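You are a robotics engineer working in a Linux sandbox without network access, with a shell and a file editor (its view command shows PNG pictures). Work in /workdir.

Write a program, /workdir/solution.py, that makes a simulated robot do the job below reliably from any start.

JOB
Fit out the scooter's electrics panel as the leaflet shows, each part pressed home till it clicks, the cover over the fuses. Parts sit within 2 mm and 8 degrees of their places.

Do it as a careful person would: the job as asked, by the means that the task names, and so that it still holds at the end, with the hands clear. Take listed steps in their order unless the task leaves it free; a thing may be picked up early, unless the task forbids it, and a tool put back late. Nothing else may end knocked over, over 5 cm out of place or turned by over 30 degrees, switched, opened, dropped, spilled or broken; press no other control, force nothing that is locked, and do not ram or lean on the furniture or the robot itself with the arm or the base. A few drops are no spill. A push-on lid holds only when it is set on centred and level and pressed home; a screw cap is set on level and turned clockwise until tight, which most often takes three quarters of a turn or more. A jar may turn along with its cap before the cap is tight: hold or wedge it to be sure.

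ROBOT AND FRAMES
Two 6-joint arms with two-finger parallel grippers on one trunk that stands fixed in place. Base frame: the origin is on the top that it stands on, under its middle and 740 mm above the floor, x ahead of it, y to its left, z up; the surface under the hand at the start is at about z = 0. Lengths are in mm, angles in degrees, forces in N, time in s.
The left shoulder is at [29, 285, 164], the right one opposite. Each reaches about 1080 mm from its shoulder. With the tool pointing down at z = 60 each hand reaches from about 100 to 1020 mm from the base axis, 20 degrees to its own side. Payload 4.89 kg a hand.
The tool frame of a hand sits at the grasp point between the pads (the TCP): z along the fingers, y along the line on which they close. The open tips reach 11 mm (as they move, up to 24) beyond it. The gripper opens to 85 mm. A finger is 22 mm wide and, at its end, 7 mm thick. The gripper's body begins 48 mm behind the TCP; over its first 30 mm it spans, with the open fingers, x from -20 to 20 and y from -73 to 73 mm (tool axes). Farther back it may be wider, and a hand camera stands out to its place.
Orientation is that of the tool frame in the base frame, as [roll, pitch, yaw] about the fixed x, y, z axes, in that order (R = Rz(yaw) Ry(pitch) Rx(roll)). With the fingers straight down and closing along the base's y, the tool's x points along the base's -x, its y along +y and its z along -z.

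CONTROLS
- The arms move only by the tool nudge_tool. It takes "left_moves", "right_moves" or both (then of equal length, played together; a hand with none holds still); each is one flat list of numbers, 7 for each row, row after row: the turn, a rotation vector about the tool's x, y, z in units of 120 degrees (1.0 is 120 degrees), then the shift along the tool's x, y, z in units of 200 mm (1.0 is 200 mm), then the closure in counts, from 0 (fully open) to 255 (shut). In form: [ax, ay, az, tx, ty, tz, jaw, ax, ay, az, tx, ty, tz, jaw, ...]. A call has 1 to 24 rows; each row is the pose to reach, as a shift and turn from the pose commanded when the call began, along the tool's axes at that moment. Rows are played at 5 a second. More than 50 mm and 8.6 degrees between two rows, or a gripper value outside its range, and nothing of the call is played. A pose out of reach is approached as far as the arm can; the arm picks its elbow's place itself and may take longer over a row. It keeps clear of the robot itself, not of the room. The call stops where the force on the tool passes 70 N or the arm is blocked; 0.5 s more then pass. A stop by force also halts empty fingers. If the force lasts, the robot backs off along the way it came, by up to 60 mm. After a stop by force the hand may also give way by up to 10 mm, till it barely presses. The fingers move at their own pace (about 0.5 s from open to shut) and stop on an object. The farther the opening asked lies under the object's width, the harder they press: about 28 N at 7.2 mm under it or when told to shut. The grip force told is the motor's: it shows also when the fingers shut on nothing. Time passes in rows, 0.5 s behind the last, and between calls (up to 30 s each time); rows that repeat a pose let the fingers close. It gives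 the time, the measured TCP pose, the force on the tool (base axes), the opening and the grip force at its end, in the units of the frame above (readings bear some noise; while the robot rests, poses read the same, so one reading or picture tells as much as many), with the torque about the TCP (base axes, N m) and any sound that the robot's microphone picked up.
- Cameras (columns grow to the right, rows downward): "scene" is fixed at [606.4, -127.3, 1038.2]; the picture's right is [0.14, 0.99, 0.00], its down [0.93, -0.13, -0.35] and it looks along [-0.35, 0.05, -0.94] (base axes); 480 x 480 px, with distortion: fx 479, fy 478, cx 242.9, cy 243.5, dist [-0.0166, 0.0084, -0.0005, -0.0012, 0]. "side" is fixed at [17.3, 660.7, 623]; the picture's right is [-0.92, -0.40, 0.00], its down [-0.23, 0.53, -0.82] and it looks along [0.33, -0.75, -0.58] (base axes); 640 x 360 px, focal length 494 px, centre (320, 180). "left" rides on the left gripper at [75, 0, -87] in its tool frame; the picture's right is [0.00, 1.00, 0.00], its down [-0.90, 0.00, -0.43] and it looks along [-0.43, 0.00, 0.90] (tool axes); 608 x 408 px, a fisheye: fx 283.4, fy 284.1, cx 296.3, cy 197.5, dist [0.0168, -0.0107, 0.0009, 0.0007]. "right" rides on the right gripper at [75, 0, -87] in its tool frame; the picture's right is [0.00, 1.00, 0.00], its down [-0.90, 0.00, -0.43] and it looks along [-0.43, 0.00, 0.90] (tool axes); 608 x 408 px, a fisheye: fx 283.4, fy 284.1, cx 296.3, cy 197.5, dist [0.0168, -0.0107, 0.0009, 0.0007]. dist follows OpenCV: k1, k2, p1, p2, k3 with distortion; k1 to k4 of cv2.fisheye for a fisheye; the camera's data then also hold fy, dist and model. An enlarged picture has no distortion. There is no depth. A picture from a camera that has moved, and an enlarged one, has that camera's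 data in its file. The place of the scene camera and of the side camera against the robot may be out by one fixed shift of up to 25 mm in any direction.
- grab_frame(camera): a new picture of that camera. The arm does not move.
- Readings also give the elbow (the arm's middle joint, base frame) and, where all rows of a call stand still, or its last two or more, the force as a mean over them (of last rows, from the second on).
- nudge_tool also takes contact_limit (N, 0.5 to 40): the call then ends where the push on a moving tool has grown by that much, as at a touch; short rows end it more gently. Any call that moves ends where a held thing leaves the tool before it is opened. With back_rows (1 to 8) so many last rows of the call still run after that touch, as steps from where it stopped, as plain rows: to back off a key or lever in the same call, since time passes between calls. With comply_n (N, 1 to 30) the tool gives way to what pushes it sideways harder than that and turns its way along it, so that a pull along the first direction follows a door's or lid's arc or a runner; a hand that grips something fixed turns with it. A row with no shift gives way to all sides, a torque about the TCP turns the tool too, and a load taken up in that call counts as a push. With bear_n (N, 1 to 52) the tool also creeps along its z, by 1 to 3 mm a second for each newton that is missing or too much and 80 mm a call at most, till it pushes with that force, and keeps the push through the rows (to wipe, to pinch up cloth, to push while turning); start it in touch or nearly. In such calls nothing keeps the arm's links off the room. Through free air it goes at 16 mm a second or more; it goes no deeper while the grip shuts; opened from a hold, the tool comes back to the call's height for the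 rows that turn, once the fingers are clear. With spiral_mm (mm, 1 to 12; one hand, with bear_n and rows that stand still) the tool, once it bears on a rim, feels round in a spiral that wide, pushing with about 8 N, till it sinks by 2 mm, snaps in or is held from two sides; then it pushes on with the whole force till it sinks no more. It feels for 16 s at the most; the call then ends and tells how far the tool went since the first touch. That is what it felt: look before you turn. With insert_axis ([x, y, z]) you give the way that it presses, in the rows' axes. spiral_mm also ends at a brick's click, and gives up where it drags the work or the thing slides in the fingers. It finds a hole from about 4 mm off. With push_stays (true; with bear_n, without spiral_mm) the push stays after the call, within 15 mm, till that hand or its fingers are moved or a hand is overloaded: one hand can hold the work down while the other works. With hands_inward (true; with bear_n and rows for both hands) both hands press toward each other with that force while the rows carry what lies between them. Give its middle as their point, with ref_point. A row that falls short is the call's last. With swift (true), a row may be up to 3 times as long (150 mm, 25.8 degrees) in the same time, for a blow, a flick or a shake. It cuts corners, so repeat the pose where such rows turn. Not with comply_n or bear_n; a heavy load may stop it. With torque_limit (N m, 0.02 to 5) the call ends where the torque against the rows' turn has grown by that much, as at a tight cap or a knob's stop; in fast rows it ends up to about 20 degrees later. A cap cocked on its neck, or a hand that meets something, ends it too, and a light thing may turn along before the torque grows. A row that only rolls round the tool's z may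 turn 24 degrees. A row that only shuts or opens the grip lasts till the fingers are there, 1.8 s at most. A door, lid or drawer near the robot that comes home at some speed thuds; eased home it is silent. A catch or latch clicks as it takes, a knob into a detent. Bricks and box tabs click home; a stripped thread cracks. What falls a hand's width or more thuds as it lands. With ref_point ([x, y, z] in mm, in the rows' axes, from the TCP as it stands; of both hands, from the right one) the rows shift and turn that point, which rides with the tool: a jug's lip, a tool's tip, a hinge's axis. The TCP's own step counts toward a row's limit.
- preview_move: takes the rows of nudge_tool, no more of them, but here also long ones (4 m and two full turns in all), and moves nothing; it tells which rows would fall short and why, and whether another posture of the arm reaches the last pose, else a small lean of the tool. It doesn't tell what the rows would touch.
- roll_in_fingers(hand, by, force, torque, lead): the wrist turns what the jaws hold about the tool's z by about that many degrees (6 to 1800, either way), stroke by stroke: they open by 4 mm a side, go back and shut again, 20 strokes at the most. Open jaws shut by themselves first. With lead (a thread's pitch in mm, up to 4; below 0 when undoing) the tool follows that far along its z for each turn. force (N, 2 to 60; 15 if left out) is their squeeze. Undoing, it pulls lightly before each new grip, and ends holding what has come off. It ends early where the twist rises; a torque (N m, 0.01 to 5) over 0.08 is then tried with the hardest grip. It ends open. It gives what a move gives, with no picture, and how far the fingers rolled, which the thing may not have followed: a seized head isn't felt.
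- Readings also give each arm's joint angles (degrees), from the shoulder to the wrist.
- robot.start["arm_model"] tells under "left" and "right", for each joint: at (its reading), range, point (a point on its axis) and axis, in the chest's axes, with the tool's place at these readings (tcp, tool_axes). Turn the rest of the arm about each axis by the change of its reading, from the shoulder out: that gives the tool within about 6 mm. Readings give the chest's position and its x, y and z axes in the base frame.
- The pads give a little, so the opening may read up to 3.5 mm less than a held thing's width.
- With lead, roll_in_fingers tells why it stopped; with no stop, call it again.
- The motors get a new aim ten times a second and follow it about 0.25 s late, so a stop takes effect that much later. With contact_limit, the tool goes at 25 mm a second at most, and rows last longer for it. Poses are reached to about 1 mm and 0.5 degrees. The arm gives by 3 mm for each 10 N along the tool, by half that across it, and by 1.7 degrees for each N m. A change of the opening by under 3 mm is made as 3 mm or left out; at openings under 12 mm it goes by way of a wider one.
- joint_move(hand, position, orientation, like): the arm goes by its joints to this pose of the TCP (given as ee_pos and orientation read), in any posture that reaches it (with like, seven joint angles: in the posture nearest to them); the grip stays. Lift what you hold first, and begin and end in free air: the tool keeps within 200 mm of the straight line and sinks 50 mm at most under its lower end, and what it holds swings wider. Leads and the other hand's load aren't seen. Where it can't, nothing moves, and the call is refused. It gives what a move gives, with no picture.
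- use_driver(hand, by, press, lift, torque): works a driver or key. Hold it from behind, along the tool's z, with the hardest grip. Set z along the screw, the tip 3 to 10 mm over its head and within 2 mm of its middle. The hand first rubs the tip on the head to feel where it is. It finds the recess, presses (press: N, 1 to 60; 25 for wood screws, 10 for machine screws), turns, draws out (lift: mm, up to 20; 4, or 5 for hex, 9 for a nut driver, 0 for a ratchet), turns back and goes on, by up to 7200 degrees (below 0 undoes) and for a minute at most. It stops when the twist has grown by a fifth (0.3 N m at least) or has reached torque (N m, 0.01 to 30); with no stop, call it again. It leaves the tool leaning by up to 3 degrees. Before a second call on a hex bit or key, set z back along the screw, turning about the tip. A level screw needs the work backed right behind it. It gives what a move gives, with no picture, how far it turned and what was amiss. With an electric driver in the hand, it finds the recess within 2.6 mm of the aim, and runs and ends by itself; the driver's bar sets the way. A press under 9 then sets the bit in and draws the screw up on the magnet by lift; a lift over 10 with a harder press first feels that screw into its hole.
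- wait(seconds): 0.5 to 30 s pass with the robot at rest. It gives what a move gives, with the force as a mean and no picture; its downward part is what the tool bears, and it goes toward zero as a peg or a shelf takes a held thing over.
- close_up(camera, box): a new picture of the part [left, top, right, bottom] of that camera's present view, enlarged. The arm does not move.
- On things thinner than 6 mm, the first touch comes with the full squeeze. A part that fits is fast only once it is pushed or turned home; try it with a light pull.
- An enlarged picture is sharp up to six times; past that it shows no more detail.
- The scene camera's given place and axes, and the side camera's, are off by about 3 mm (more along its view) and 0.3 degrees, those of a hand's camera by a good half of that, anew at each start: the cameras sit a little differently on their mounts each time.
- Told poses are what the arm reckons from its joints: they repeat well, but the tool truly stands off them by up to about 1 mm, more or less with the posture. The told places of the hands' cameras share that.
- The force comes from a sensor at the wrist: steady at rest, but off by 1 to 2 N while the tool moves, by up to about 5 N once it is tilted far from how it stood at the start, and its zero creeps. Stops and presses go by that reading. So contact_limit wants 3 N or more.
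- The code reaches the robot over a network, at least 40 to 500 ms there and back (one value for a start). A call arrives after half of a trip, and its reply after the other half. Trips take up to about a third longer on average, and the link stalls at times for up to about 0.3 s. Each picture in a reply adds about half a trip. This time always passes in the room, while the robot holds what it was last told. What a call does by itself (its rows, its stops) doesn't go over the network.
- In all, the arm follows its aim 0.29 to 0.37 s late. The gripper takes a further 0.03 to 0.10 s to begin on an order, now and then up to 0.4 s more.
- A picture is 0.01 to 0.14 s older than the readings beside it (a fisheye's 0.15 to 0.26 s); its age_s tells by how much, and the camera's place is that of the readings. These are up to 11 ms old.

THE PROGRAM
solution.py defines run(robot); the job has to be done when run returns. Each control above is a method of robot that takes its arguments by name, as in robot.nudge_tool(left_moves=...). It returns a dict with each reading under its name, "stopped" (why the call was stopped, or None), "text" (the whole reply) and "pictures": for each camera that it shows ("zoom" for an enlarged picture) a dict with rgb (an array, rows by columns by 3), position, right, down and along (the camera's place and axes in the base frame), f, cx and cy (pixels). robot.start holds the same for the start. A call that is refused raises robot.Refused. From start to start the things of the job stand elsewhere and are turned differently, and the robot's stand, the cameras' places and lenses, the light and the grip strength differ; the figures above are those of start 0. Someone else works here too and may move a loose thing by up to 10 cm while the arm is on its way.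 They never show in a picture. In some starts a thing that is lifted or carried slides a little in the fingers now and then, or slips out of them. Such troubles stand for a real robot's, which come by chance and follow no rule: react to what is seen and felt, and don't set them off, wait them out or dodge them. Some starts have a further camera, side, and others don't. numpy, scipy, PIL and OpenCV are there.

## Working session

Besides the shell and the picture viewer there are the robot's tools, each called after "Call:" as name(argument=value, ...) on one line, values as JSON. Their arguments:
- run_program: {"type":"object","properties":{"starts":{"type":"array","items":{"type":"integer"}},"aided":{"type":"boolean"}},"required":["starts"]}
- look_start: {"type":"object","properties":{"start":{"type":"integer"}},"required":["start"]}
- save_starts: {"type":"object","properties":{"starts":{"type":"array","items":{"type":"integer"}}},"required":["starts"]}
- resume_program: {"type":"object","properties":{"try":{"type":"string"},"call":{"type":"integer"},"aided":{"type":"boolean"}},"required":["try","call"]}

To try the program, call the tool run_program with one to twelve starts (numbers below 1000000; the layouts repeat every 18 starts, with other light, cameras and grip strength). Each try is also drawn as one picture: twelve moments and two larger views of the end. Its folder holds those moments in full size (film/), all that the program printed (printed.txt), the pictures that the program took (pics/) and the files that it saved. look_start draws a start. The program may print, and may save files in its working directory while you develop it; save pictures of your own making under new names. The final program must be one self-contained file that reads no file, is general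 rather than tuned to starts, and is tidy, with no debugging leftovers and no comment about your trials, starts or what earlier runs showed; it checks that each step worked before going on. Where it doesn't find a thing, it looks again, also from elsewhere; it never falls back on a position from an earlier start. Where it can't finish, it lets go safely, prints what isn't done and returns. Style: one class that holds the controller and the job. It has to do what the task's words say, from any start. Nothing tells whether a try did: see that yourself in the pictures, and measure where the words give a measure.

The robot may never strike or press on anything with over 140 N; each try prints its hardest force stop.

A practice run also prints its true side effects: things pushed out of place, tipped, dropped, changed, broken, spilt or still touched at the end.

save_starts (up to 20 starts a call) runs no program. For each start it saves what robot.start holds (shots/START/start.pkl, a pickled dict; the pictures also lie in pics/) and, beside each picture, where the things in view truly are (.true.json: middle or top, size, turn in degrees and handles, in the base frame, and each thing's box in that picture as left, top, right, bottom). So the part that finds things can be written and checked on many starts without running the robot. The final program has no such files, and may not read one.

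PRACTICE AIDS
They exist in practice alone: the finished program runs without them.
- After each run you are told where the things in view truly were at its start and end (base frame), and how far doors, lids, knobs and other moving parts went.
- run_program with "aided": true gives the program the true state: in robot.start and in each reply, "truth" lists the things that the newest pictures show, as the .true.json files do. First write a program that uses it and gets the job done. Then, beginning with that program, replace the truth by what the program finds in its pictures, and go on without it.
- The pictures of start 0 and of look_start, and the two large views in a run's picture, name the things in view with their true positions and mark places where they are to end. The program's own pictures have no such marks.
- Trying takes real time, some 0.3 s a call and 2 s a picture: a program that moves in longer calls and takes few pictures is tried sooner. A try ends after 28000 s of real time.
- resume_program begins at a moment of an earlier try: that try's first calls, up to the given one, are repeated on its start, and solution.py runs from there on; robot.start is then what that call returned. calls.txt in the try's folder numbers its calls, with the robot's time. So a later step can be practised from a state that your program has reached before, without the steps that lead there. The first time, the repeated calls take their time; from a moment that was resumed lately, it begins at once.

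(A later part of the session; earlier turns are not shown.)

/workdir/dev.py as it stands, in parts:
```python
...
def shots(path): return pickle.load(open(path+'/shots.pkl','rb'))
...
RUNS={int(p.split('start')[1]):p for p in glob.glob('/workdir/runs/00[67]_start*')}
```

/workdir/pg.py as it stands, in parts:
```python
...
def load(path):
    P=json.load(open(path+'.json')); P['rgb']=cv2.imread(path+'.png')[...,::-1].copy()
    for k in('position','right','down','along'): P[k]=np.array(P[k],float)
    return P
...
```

```bash
cd /workdir; cat m0.py m1.py e4.py dev.py t10.py mont.py
```

```text
import pickle, time
class Base:
    def __init__(self, robot):
        self.robot = robot
        self.now = dict(robot.start)
        self.arms = {hand: arm_of(robot.start, hand) for hand in SIDE}
        self.lens = {hand: view_of(robot.start["pictures"][hand]) for hand in SIDE}
        self.jaw = {hand: OPEN for hand in SIDE}
        self.truth = {t['name']: t for t in robot.start.get('truth', [])}
        self.shots=[]
    def call(self, control, **arguments):
        reply = getattr(self.robot, control)(**arguments)
        self.now.update(reply)
        for t in reply.get('truth') or []: self.truth[t['name']] = t
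        return reply
    def tool(self, hand):
        return pose_of(Rotation.from_euler("xyz", self.now[hand + "_orientation"], degrees=True).as_matrix(), self.now[hand + "_ee_pos"])
    def rows(self, hand, poses):
        back = inverse(self.tool(hand)); counts = float(np.clip((85.7 - self.jaw[hand]) / 0.3387, 0, 255)) if self.jaw[hand]<OPEN else 0
        return [float(v) for pose in poses for step in [back @ pose] for v in (*rotation_vector(step) / 120, *step[:3, 3] / 200, counts)]
    def play(self, hand, poses, **options):
        return self.call("nudge_tool", **{hand + "_moves": self.rows(hand, poses)}, **options)
    def path(self, hand, stops):
        arm=self.arms[hand]; js=[arm_joints(arm,s,-3) for s in stops]; out=[]
        for a,b in zip(js,js[1:]):
            n=1
            while True:
                ps=[arm_frames(arm,a+(b-a)*k/n)[3] for k in range(n+1)]
                w=max(max(d/45,t/7.5) for d,t in (apart(p,q) for p,q in zip(ps,ps[1:])))
                if w<=1: break
                n=max(n+1,int(n*w))
            out+=ps[1:]
        return out
    def follow(self,hand,poses):
        poses=list(poses)+[poses[-1]]
        while poses:
            here=self.tool(hand); n=0
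            while n<min(24,len(poses)) and apart(here,poses[n])[1]<150: n+=1
            r=self.play(hand,poses[:n]); poses=poses[n:]
            if r['stopped']: print(r['text']); return r
        return r
    def go(self,hand,*stops): return self.follow(hand,self.path(hand,[self.tool(hand),*stops]))
    def show(s,h,tag=''):
        r=s.now
        print(tag,'t',r['t'],r[h+'_ee_pos'],r[h+'_orientation'],'F',r[h+'_wrist_force'],'T',r[h+'_torque'],'open',r[h+'_opening'],r[h+'_grip_force'],'stop',r['stopped'],flush=True)
    def frame(self,hand,tag=''):
        v=view_of(self.call('grab_frame',camera=hand)['pictures'][hand]); return self.keep(v,hand,tag)
    def keep(self,v,hand,tag):
        v.hand=hand; v.opening=self.now[hand+'_opening']; v.tag=tag; v.tool=self.tool(hand); v.truth=dict(self.truth); self.shots.append(v); return v
    def zoom(self,hand,point,radius,tag=''):
        L=self.lens[hand]; L.pose=self.tool(hand)@MOUNT
        u=project(L,point); k=max(51,L.focal[0]*radius/np.linalg.norm(point-L.pose[:3,3]))
        b=[max(0,u[0]-k),max(0,u[1]-k),min(608,u[0]+k),min(408,u[1]+k)]
        v=view_of(self.call('close_up',camera=hand,box=[float(x) for x in b])['pictures']['zoom']); return self.keep(v,hand,tag)

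import os
START=int(os.getcwd().split('start')[-1]) if 'start' in os.getcwd() else -1
np.set_printoptions(precision=2,suppress=True,linewidth=170)
def rest(solids,R):
    pts=np.vstack([lattice(s,100) for s in solids]); q=apply(R,pts); c=(q.min(0)+q.max(0))/2
    return shift(-c[0],-c[1],-q[:,2].min())@R
def hyps(n):
    p=PARTS[n].solids
    if 'fuse' in n and 'cover' not in n: return [turn('z',a)@rest(p,turn('x',90)) for a in range(0,360,8)]
    if n=='flasher relay': return [turn('z',a)@rest(p,turn('y',90))@turn('z',r) for a in range(0,360,10) for r in (0,30,60)]
    if 'relay' in n or 'diode' in n: return [turn('z',a)@rest(p,turn('y',90)) for a in range(0,360,8)]
    return [turn('z',a) for a in range(0,180,4)]
def axes_of(y,z): return pose_of(np.array([np.cross(y,z),y,z]).T)
class Lab(Base):
    def __init__(s,robot):
        super().__init__(robot); s.off={h:np.zeros(3) for h in SIDE}; s.n=0
    def keep(s,v,hand,tag):
        v=Base.keep(s,v,hand,tag); v.pose[:3,3]-=v.tool[:3,:3]@s.off[hand]
        v.blinds=placed(v.tool,finger_solids(v.opening)+[box((40,130,45),-93)]); return v
    def draw(s,v,items,tag):
        im=v.rgb[...,::-1].copy()
        for solids,pose,bl in items:
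            for p in outline(v,solids,pose,bl).pixels: cv2.circle(im,tuple(np.round(p*16).astype(int)),14,(0,255,0),-1,cv2.LINE_AA,4)
        s.n+=1; cv2.imwrite('d%02d_%s.jpg'%(s.n,tag.replace(' ','_')),im)
    def calibrate(s,h):
        v=s.zoom(h,s.tool(h)[:3,3],62,'fingers'); v.blinds=[]; S=[pad_lines(v.opening)]
        r=max((fit(v,S,v.tool@shift(x,y,z),[3,3,3,0,0,0],v.tool,reach=2) for x in(-2.5,0,2.5) for y in (-1,1) for z in (-2.5,0,2.5)),key=lambda r:r.score)
        s.off[h]=(inverse(v.tool)@r.pose)[:3,3]; print('mount',h,s.off[h],r.score)
    def begin(s,h):
        for k,sd in SIDE.items():
            T=s.tool(k); T[2,3]=345; s.go(k,T); s.go(k,shift(400,sd*430,345)@DOWN)
        s.calibrate(h)
    def reach(s,h,T):
        here=s.tool(h); d,a=apart(here,T); n=int(max(d/45,a/7.5))+1
        return s.follow(h,[between(here,T,(k+1)/n) for k in range(n)])
    def exact(s,h,T):
        s.reach(h,T); return s.reach(h,T)
    def locate(s,h,n,near=None):
        c=np.array(s.truth[n]['centre']) if near is None else near; S=PARTS[n].solids
        v=s.zoom(h,c,max(s.truth[n]['size'])*.9+8,n)
        ps=sweep(v,S,[shift(c[0],c[1])@x for x in hyps(n)],8,1.2)
        r=max((fit(v,S,P,[5,5,0,30*(n=='flasher relay'),0,10],turn('z',bearing(P[:3,2])),reach=2) for P in ps[:5]),key=lambda r:r.score)
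        s.draw(v,[(S,r.pose,())],n); print('located',n,r.pose[:3,3],round(r.score,2),s.truth[n]['centre']); return r.pose
    def grip(s,h,mm):
        s.jaw[h]=mm; T=s.tool(h); return s.play(h,[T,T,T,T])
    def say(s,h,tag=''):
        r=s.now; extra=[l for l in r['text'].split('\n') if not l.startswith(('left_','right_','t:','chest'))]
        print(tag,'t',r['t'],np.array(r[h+'_ee_pos']),'F',np.array(r[h+'_wrist_force']),'T',np.array(r[h+'_torque']),'op',r[h+'_opening'],r[h+'_grip_force'],r['stopped'],extra,flush=True)
    def inspect(s,h,n,held,panel,tag='hover'):
        """fit held part and panel in one view; returns (part pose, panel pose)"""
        S=PARTS[n].solids; T=s.tool(h); P=T@held
        v=s.zoom(h,apply(P,S[0].centre)-[0,0,15],75,tag)
        a=fit(v,S,P,[2,1,2,0.5,4,0.5],T,reach=3)
        b=fit(v,PANEL,panel,[3,3,1.5,0,0,1],blinds=placed(a.pose,S),reach=3)
        s.draw(v,[(S,a.pose,()),(PANEL,b.pose,placed(a.pose,S))],tag)
        print(tag,'in hand',(inverse(T)@a.pose)[:3,3]-held[:3,3],rotation_vector(inverse(T)@a.pose@inverse(held)),round(a.score,2),'panel',b.pose[:3,3],round(bearing(b.pose[:3,0]),2),round(b.score,2))
        return a.pose,b.pose
def steps(d,h,goal,held,name):
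    """goal: tool pose when seated"""
    d.exact(h,shift(z=11)@goal)
    for k in range(34):
        T=shift(z=-(1 if k<7 else .5))@d.tool(h); r=d.play(h,[T,T,T]); d.say(h,'h %.1f'%(d.tool(h)[2,3]-goal[2,3]))
        if r[h+'_wrist_force'][2]>36: break
def run(robot):
    d=Lab(robot); panel=shift(360.2,130); var=START//18%4
    h='left' if var==2 else 'right'; d.begin(h)
    if var==3:
        for op,tilt in ((85,0),(30,0),(30,45),(30,-45),(30,-60)):
            d.jaw[h]=op; R=turn('z',90)@turn('y',tilt)@DOWN; tip=tip_reach(op)
            low=min(apply(R,[x,0,tip])[2] for x in (-11,11))
            d.go(h,shift(450,-400,60-low)@R); d.exact(h,shift(450,-400,4-low)@R); d.say(h,'above')
            for k in range(9):
                T=shift(z=-1)@d.tool(h); r=d.play(h,[T,T,T]); d.say(h,'op %d tilt %d corner %.2f'%(op,tilt,min(apply(d.tool(h),[x,0,tip_reach(r[h+'_opening'])])[2] for x in (-11,11))))
                if r[h+'_wrist_force'][2]>12: break
            d.reach(h,shift(z=60)@d.tool(h))
        return
    n=['voltage regulator','red fuse','lamp relay'][var]; part=PARTS[n]; c=np.array(d.truth[n]['centre'])
    d.go(h,shift(c[0]-60,c[1],200)@turn('z',180)@turn('y',-10)@DOWN if 0 else shift(c[0]+40,c[1],170)@DOWN)
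    P=d.locate(h,n)
    u=np.round(P[2,:3]); w=np.array([0,0,1.])
    if var==0:
        width=44; G=shift(0,0,11)@axes_of([0,1,0],[0,0,-1])@shift(z=-tip_reach(width))
        if (P@G)[1,1]<0: P=P@turn('z',180)
    else:
        th,width,A=(60,19.1,-1.9*u+16*w) if var==1 else (45,28,-12*u+26*w)
        z=-(u*np.cos(np.radians(th))+w*np.sin(np.radians(th))); x=u*np.sin(np.radians(th))-w*np.cos(np.radians(th))
        G=shift(*A)@axes_of(np.cross(z,x),z)@shift(11,0,-tip_reach(width))
    d.jaw[h]=width+16
    d.go(h,shift(z=140)@P@G); d.reach(h,shift(z=45)@P@G); d.say(h,'hover')
    P2=d.locate(h,n)
    if apart(P,P2)[1]>90: P2=P2@turn('z',180)
    P=P2; d.exact(h,shift(z=8)@P@G); d.exact(h,P@G); d.say(h,'down'); d.grip(h,0); d.say(h,'gripped')
    held=inverse(d.tool(h))@P; d.reach(h,shift(z=110)@d.tool(h)); d.say(h,'lifted')
    best=None
    for k in range(part.ways):
        seat=shift(*part.seat,PANEL_TOP)@turn('z',k*360/part.ways); T=panel@seat@inverse(held); j=arm_joints(d.arms[h],T); print(k,j,T[:3,2])
        if j is not None:
            cost=abs(j[5]) if var==0 else (-T[1,2] if var==1 else T[1,2])
            if best is None or cost<best[0]: best=(cost,seat)
    seat=best[1]; T=panel@seat@inverse(held)
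    d.go(h,shift(z=110)@T); d.reach(h,shift(z=35)@T); d.say(h,'over seat')
    for i in range(2):
        a,b=d.inspect(h,n,held,panel); held=inverse(d.tool(h))@a; panel=b; goal=panel@seat@inverse(held)
        d.reach(h,shift(z=20)@goal)
    steps(d,h,goal,held,n); d.inspect(h,n,held,panel,'pressed')
    d.reach(h,shift(z=3)@d.tool(h)); d.say(h,'eased')
    d.grip(h,width+8); d.say(h,'open'); d.reach(h,shift(z=60)@d.tool(h)); d.zoom(h,(panel@seat)[:3,3],50,'after'); print(d.truth[n])
import pickle,glob,time,sys,json
for f in sorted(glob.glob('/workdir/src/[a-e]_*.py')): exec(compile(open(f).read(),f,'exec'))
from mont import mont
np.set_printoptions(precision=2,suppress=True,linewidth=170)
def shots(path): return pickle.load(open(path+'/shots.pkl','rb'))
def bgr(a): return np.ascontiguousarray(a[...,::-1])
def hand_blinds(tool,opening): 
    return placed(tool,finger_solids(opening)+[box((40,130,45),-93),box((75,75,60),-150)])
def prep(v):
    if not hasattr(v,'blinds'): v.blinds=hand_blinds(v.tool,v.opening)
    return v
def draw(v,solids,pose,blinds=(),im=None,col=(0,255,0),crop=None,size=300):
    im=bgr(v.rgb).copy() if im is None else im
    e=outline(v,solids,pose,blinds)
    if crop:
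        c=project(v,apply(pose,solids[0].centre)); r=crop*scale_at(v,pose[:3,3]); k=size/2/r
        M=np.array([[k,0,size/2-k*c[0]],[0,k,size/2-k*c[1]]]); im=cv2.warpAffine(im,M,(size,size),flags=cv2.INTER_CUBIC); px=e.pixels*k+M[:,2]
    else: px=e.pixels
    for p,w in zip(px,e.weights): cv2.circle(im,tuple(np.round(p*16).astype(int)),14,col if w>.9 else (255,255,0),-1,cv2.LINE_AA,4)
    return im
RUNS={int(p.split('start')[1]):p for p in glob.glob('/workdir/runs/00[67]_start*')}
from dev import *
def palm(v): return placed(v.tool,finger_solids(v.opening)+[box((40,146,45),-93)])
ims=[]
for k in map(int,sys.argv[1:]):
    A=shots(RUNS[k]); T=A[-1].truth; st=pickle.load(open('shots/%d/start.pkl'%k,'rb')); arms={h:arm_of(st,h) for h in SIDE}
    C=[]; t0=time.time()
    for v in A:
        if v.tag!='survey': continue
        v.blinds=palm(v); ob=list(POST)
        for h in SIDE:
            j=arm_joints(arms[h],v.tool if h==v.hand else shift(400,SIDE[h]*430,345)@DOWN); ob+=trunk_obstacles(arms[h],j)
        c=chart_of(v,ob); c.table=table_tone(c); C.append(c)
    t1=time.time()
    P,s=find_face(C,'grey',shift(z=PANEL_TOP),(146,254),pose_grid(np.arange(200,560,15),np.arange(-300,301,15),range(-90,90,12)))
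    for c in C: c.seen&=~shadow(c,placed(P,PANEL[:1]+PANEL_FITTINGS),4)
    L,sl=find_face(C,'white',SHEET_LEAN@shift(z=100)@turn('y',90),(200,420),pose_grid(np.arange(380,760,12),np.arange(-360,361,15),range(-30,31,10)))
    for c in C: c.seen&=~shadow(c,leaflet_obstacles(L),6)
    B,sb=find_face(C,'brown',shift(z=5),(44,160),pose_grid(np.arange(140,600,12),np.arange(-500,501,20),range(-90,90,15)))
    E=table_edges(C)
    lt=T['leaflet']; le=np.array(lt['centre'])-apply(turn('z',lt['yaw']+90),[96,0,133])
    print(k,'panel',P[:2,3],round(bearing(P[:3,0])),round(s,1),'leaf',L[:2,3]-le[:2],round(bearing(L[:3,0])-lt['yaw']-90),round(sl,1),'block',B[:2,3]-T['fuse block']['centre'][:2],round(bearing(B[:3,0])),round(sb,1),'edges',E,np.array(E)-[P[0,3],P[1,3],-P[1,3]],'%.1f %.1f'%(t1-t0,time.time()-t1),np.array([c.table[1:] for c in C]).ravel())
    row=[]
    for c in C:
        c.seen&=~shadow(c,placed(B,BLOCK),2); c.seen&=(TABLE[...,0]<E[0]-10)&(TABLE[...,1]<E[1]-10)&(-TABLE[...,1]<E[2]-10)&(TABLE[...,0]>30)
        im=bgr(sample(c.view.rgb,project(c.view,TABLE))); im[~c.seen]//=3
        for col in ['grey']+[h for h in HUES if h!='brown']:
            for m,r in blobs(colour_mask(c,col),10 if col=='grey' else 6,200 if col=='grey' else 90):
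                p=((m[:2]-CORNER)/CELL)[::-1].astype(int); cv2.circle(im,tuple(p),int(r/CELL)+3,(0,255,0),1); cv2.putText(im,col[:3],tuple(p+8),0,.4,(0,255,255))
        y=int((c.eye[1]+800)/CELL); im=im[:400,max(0,min(y-170,460)):][:,:340]; row.append(im)
    ims+=row
mont(ims[:16],'v/a.png',4,1)
import sys,cv2,numpy as np
def mont(files,out,cols,scale=1.0,crop=None,labels=None):
    ims=[]
    for i,f in enumerate(files):
        im=cv2.imread(f) if isinstance(f,str) else f
        if im is None: continue
        if crop: im=im[crop[1]:crop[3],crop[0]:crop[2]]
        im=cv2.resize(im,None,fx=scale,fy=scale,interpolation=cv2.INTER_CUBIC if scale>1 else cv2.INTER_AREA)
        if labels: cv2.putText(im,str(labels[i]),(3,14),0,0.5,(0,255,255),1)
        ims.append(im)
    h=max(i.shape[0] for i in ims);w=max(i.shape[1] for i in ims)
    rows=(len(ims)+cols-1)//cols
    M=np.zeros((rows*h,cols*w,3),np.uint8)
    for k,im in enumerate(ims):
        M[k//cols*h:k//cols*h+im.shape[0],k%cols*w:k%cols*w+im.shape[1]]=im
    cv2.imwrite(out,M)
if __name__=='__main__':
    mont(sys.argv[4:],sys.argv[1],int(sys.argv[2]),float(sys.argv[3]),labels=[f.split('/')[-1][:-4] for f in sys.argv[4:]])
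```

View /workdir/start0/pics/000_scene.png

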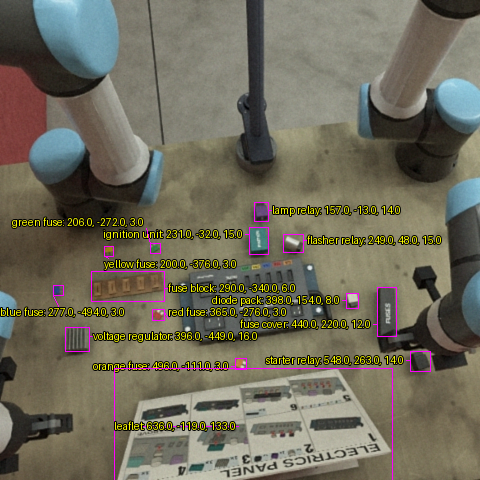

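```bash
cd /workdir; cat > t11.py <<'E'
from dev import *
A=shots(RUNS[0]); T=A[-1].truth
for n,t in T.items(): print(n,{k:v for k,v in t.items() if k!='name'})
st=pickle.load(open('shots/0/start.pkl','rb')); print(st.keys()); print(st['arm_model']['left'])
print([ (v.tag,v.rgb.shape) for v in A])
E
python t11.py; ls runs/008_start20; cat runs/008_start20/printed.txt | head -30 | cut -c1-220
```

```text
starter relay {'centre': [548.0, 263.0, 14.0], 'size': [28.0, 28.0, 36.0], 'yaw': -173.0, 'tilt': 90, 'foot_top_z': [0.0, 28.0]}
lamp relay {'centre': [157.0, -13.0, 14.0], 'size': [28.0, 28.0, 36.0], 'yaw': 180.0, 'tilt': 90, 'foot_top_z': [0.0, 28.0]}
flasher relay {'centre': [249.0, 48.0, 15.0], 'size': [30.0, 30.0, 40.0], 'yaw': 55.0, 'tilt': 90, 'foot_top_z': [0.0, 30.0]}
ignition unit {'centre': [231.0, -32.0, 15.0], 'size': [56.0, 40.0, 30.0], 'yaw': 177.0, 'tilt': 0, 'foot_top_z': [0.0, 31.0]}
voltage regulator {'centre': [396.0, -449.0, 16.0], 'size': [44.0, 46.0, 31.0], 'yaw': -93.0, 'tilt': 0, 'foot_top_z': [0.0, 31.0]}
diode pack {'centre': [398.0, 154.0, 8.0], 'size': [22.0, 16.0, 29.0], 'yaw': -88.0, 'tilt': 90, 'foot_top_z': [0.0, 16.0]}
orange fuse {'centre': [496.0, -111.0, 3.0], 'size': [5.0, 19.0, 20.0], 'yaw': 55.0, 'tilt': 90, 'foot_top_z': [0.0, 5.0]}
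red fuse {'centre': [365.0, -276.0, 3.0], 'size': [5.0, 19.0, 20.0], 'yaw': 134.0, 'tilt': 90, 'foot_top_z': [0.0, 5.0]}
blue fuse {'centre': [277.0, -494.0, 3.0], 'size': [5.0, 19.0, 20.0], 'yaw': 93.0, 'tilt': 90, 'foot_top_z': [0.0, 5.0]}
yellow fuse {'centre': [200.0, -376.0, 3.0], 'size': [5.0, 19.0, 20.0], 'yaw': 4.0, 'tilt': 90, 'foot_top_z': [0.0, 5.0]}
green fuse {'centre': [206.0, -272.0, 3.0], 'size': [5.0, 19.0, 20.0], 'yaw': -154.0, 'tilt': 90, 'foot_top_z': [0.0, 5.0]}
fuse cover {'centre': [440.0, 220.0, 12.0], 'size': [115.0, 33.0, 24.0], 'yaw': 167.0, 'tilt': 0, 'foot_top_z': [0.0, 24.0]}
leaflet {'centre': [636.0, -119.0, 133.0], 'size': [420.0, 193.0, 265.0], 'yaw': -89.0, 'tilt': 0, 'foot_top_z': [0.0, 265.0]}
fuse block {'centre': [290.0, -340.0, 6.0], 'size': [160.0, 44.0, 11.0], 'yaw': -90.0, 'tilt': 0, 'foot_top_z': [0.0, 11.0]}
dict_keys(['stopped', 'text', 't', 'left_ee_pos', 'left_orientation', 'left_wrist_force', 'left_torque', 'left_opening', 'left_grip_force', 'left_joint angles', 'left_elbow', 'right_ee_pos', 'right_orientation', 'right_wrist_force', 'right_torque', 'right_opening', 'right_grip_force', 'right_joint angles', 'right_elbow', 'chest position', 'chest axes', 'pictures', 'arm_model'])
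{'at': [12.92, 4.44, 0.0, 97.53, 101.98, 89.99, 12.94], 'range': [[-170.0, 170.0], [-95.0, 112.0], [0.0, 0.0], [2.0, 164.0], [-66.0, 273.0], [-170.0, 170.0], [-175.0, 175.0]], 'point': [[60.0, 420.0, 0.0], [29.1, 285.5, 0.0], [29.1, 285.5, 0.0], [90.5, 405.8, 423.8], [464.3, 320.1, 342.4], [435.9, 196.3, 342.4], [533.3, 173.9, 242.4]], 'axis': [[0.0, 0.0, -1.0], [0.2236, 0.9747, 0.0], [0.0, 0.0, 0.0], [0.2236, 0.9747, 0.0], [-0.2236, -0.9747, 0.0], [0.9747, -0.2236, 0.0001], [-0.0001, 0.0002, 1.0]], 'slides': [False, False, False, False, False, False, False], 'tcp': [533.3, 173.9, 100.4], 'tool_axes': [[-1.0, -0.0003, -0.0001], [-0.0003, 1.0, -0.0002], [0.0001, -0.0002, -1.0]]}
[('survey', (408, 608, 3)), ('survey', (408, 608, 3)), ('starter relay', (608, 608, 3)), ('flasher relay', (608, 608, 3)), ('diode pack', (608, 608, 3)), ('fuse cover', (608, 608, 3)), ('panel', (608, 608, 3)), ('fingers', (608, 608, 3)), ('survey', (408, 608, 3)), ('voltage regulator', (608, 608, 3)), ('red fuse', (608, 608, 3)), ('blue fuse', (608, 608, 3)), ('yellow fuse', (608, 608, 3)), ('green fuse', (608, 608, 3)), ('fuse block', (608, 608, 3)), ('survey', (408, 608, 3)), ('lamp relay', (608, 608, 3)), ('ignition unit', (608, 608, 3)), ('orange fuse', (608, 608, 3)), ('panel', (608, 608, 3)), ('fingers', (608, 608, 3))]
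calls.txt
d01_red_fuse.jpg
d02_red_fuse.jpg
d03_hover.jpg
d04_hover.jpg
d05_pressed.jpg
film
film.png
pics
printed.txt
solution.py
mount right [-0.08  0.57 -1.27] 0.9304368990210067
located red fuse [ 418.9  -204.89    2.6 ] 0.89 [418.0, -215.0, 3.0]
hover t 16.2 [ 419.6 -236.2   67.3] F [-0.9  3.  -1.9] T [ 0.05 -0.05 -0.16] op 35.6 0.1 None ["right joints allow a turn about the tool's z of: [130.0, -220.0]"]
located red fuse [ 418.73 -204.69    2.6 ] 0.93 [418.0, -215.0, 3.0]
down t 21.1 [ 420.3 -237.1   22.4] F [-0.8  2.8 -2.1] T [ 0.1  -0.03 -0.15] op 35.6 0.1 None ["right joints allow a turn about the tool's z of: [130.0, -220.0]"]
gripped t 22.9 [ 420.3 -237.    22.4] F [-1.1  3.1 -1.9] T [ 0.04 -0.06 -0.19] op 18.7 34.7 None ["right joints allow a turn about the tool's z of: [130.0, -220.0]"]
lifted t 24.5 [ 419.1 -236.2  132.3] F [-0.6  2.8 -2.2] T [ 0.1  -0.02 -0.15] op 18.7 34.9 None ["right joints allow a turn about the tool's z of: [130.0, -220.0]"]
0 [ 61.19  51.45  55.96  80.55 103.89 154.68] [-0.   -0.5  -0.87]
1 [ 46.99  28.21 114.31 165.44  70.1  -38.78] [ 0.    0.5  -0.87]
over seat t 32.6 [324.7 181.3  91.8] F [-0.5  1.9 -0.5] T [-0.19 -0.06 -0.07] op 18.7 34.2 None ["right joints allow a turn about the tool's z of: [210.0, -130.0]"]
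hover in hand [-0.34  0.35  0.39] [-0.04 -1.18  0.05] 0.95 panel [360.75 130.12  -0.36] -0.01 0.72
hover in hand [0.14 0.06 0.27] [-0.03 -0.35  0.03] 0.9 panel [360.56 130.05  -0.47] -0.01 0.76
h 9.9 t 39.1 [325.1 182.3  67.4] F [-0.1  2.3 -0.5] T [-0.23 -0.01 -0.01] op 18.7 35.2 None ["right joints allow a turn about the tool's z of: [210.0, -130.0]"]
h 8.9 t 40.5 [325.  182.   66.4] F [-0.3  2.5 -0.2] T [-0.27 -0.04 -0.05] op 18.7 34.7 None ["right joints allow a turn about the tool's z of: [210.0, -130.0]"]
h 8.7 t 41.9 [325.4 182.1  66.2] F [1.2 3.1 1.5] T [-0.07 -0.12 -0.11] op 18.7 34.7 None ["right joints allow a turn about the tool's z of: [210.0, -130.0]"]
h 7.2 t 43.2 [325.5 182.1  64.7] F [0.1 3.6 1.6] T [-0.19 -0.11 -0.09] op 18.7 34.7 None ["right joints allow a turn about the tool's z of: [210.0, -130.0]"]
h 7.0 t 44.6 [325.5 182.1  64.5] F [-0.6  3.   2.1] T [-0.17 -0.13 -0.09] op 18.7 34.7 None ["right joints allow a turn about the tool's z of: [210.0, -130.0]"]
h 6.2 t 45.9 [325.6 182.3  63.7] F [-0.3  2.   3.6] T [-0.1  -0.04 -0.06] op 18.7 34.8 None ["right joints allow a turn about the tool's z of: [210.0, -130.0]"]
h 6.0 t 47.3 [325.6 182.2  63.5] F [-1.   1.7  4.4] T [-0.09 -0.11 -0.08] op 18.7 34.7 None ["right joints allow a turn about the tool's z of: [210.0, -130.0]"]
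h 5.8 t 48.6 [325.6 182.1  63.3] F [-1.4  1.7  5.9] T [-0.13 -0.07 -0.07] op 18.7 34.5 None ["right joints allow a turn about the tool's z of: [210.0, -130.0]"]
h 5.8 t 50.0 [325.6 182.1  63.3] F [-1.4  1.3  5.9] T [-0.08 -0.08 -0.07] op 18.7 34.3 None ["right joints allow a turn about the tool's z of: [210.0, -130.0]"]
h 5.7 t 51.4 [325.6 182.1  63.2] F [-1.5  1.4  6.7] T [-0.14 -0.06 -0.05] op 18.7 35.3 None ["right joints allow a turn about the tool's z of: [210.0, -130.0]"]
h 4.8 t 52.7 [325.4 182.3  62.3] F [-1.5  1.1  6.6] T [-0.11 -0.04 -0.06] op 18.7 34.7 None ["right joints allow a turn about the tool's z of: [210.0, -130.0]"]
h 4.8 t 54.1 [325.4 182.3  62.3] F [-1.6  1.1  6.6] T [-0.11 -0.04 -0.05] op 18.7 34.5 None ["right joints allow a turn about the tool's z of: [210.0, -130.0]"]
h 4.7 t 55.5 [325.4 182.3  62.2] F [-1.3  1.   6.4] T [-0.08 -0.02 -0.04] op 18.7 34.9 None ["right joints allow a turn about the tool's z of: [210.0, -130.0]"]
h 4.4 t 56.9 [325.4 182.3  61.9] F [-2.2  0.8  8.1] T [-0.12 -0.09 -0.08] op 18.7 34.7 None ["right joints allow a turn about the tool's z of: [210.0, -130.0]"]
h 4.3 t 58.2 [325.4 182.3  61.8] F [-2.   0.3  8.3] T [-0.06 -0.05 -0.06] op 18.7 34.7 None ["right joints allow a turn about the tool's z of: [210.0, -130.0]"]
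h 4.0 t 59.6 [325.5 182.   61.5] F [-2.1  0.8  8.6] T [-0.12 -0.08 -0.07] op 18.7 34.8 None ["right joints allow a turn about the tool's z of: [210.0, -130.0]"]
h 3.6 t 61.0 [325.5 182.   61.1] F [-2.   0.3  9.9] T [-0.1  -0.02 -0.04] op 18.7 34.8 None ["right joints allow a turn about the tool's z of: [210.0, -130.0]"]
h 3.6 t 62.4 [325.5 182.   61.1] F [-1.5  0.   9.8] T [-0.06  0.04  0.  ] op 18.7 35.1 None ["right joints allow a turn about the tool's z of: [210.0, -130.0]"]
```

```bash
cd /workdir; python mont.py v/a.png 3 0.7 runs/008_start20/d0[2-5]*.jpg runs/008_start38/d0[3-5]*.jpg runs/008_start2/d0[3-5]*.jpg; ls runs/008_start38 runs/008_start38/film
```

```text
runs/008_start38:
calls.txt
d01_lamp_relay.jpg
d02_lamp_relay.jpg
d03_hover.jpg
d04_hover.jpg
d05_pressed.jpg
film
film.png
pics
printed.txt
solution.py

runs/008_start38/film:
00_0s.png
01_7s.png
02_19s.png
03_27s.png
04_32s.png
05_42s.png
06_47s.png
07_58s.png
08_63s.png
09_69s.png
10_79s.png
11_83s.png
```

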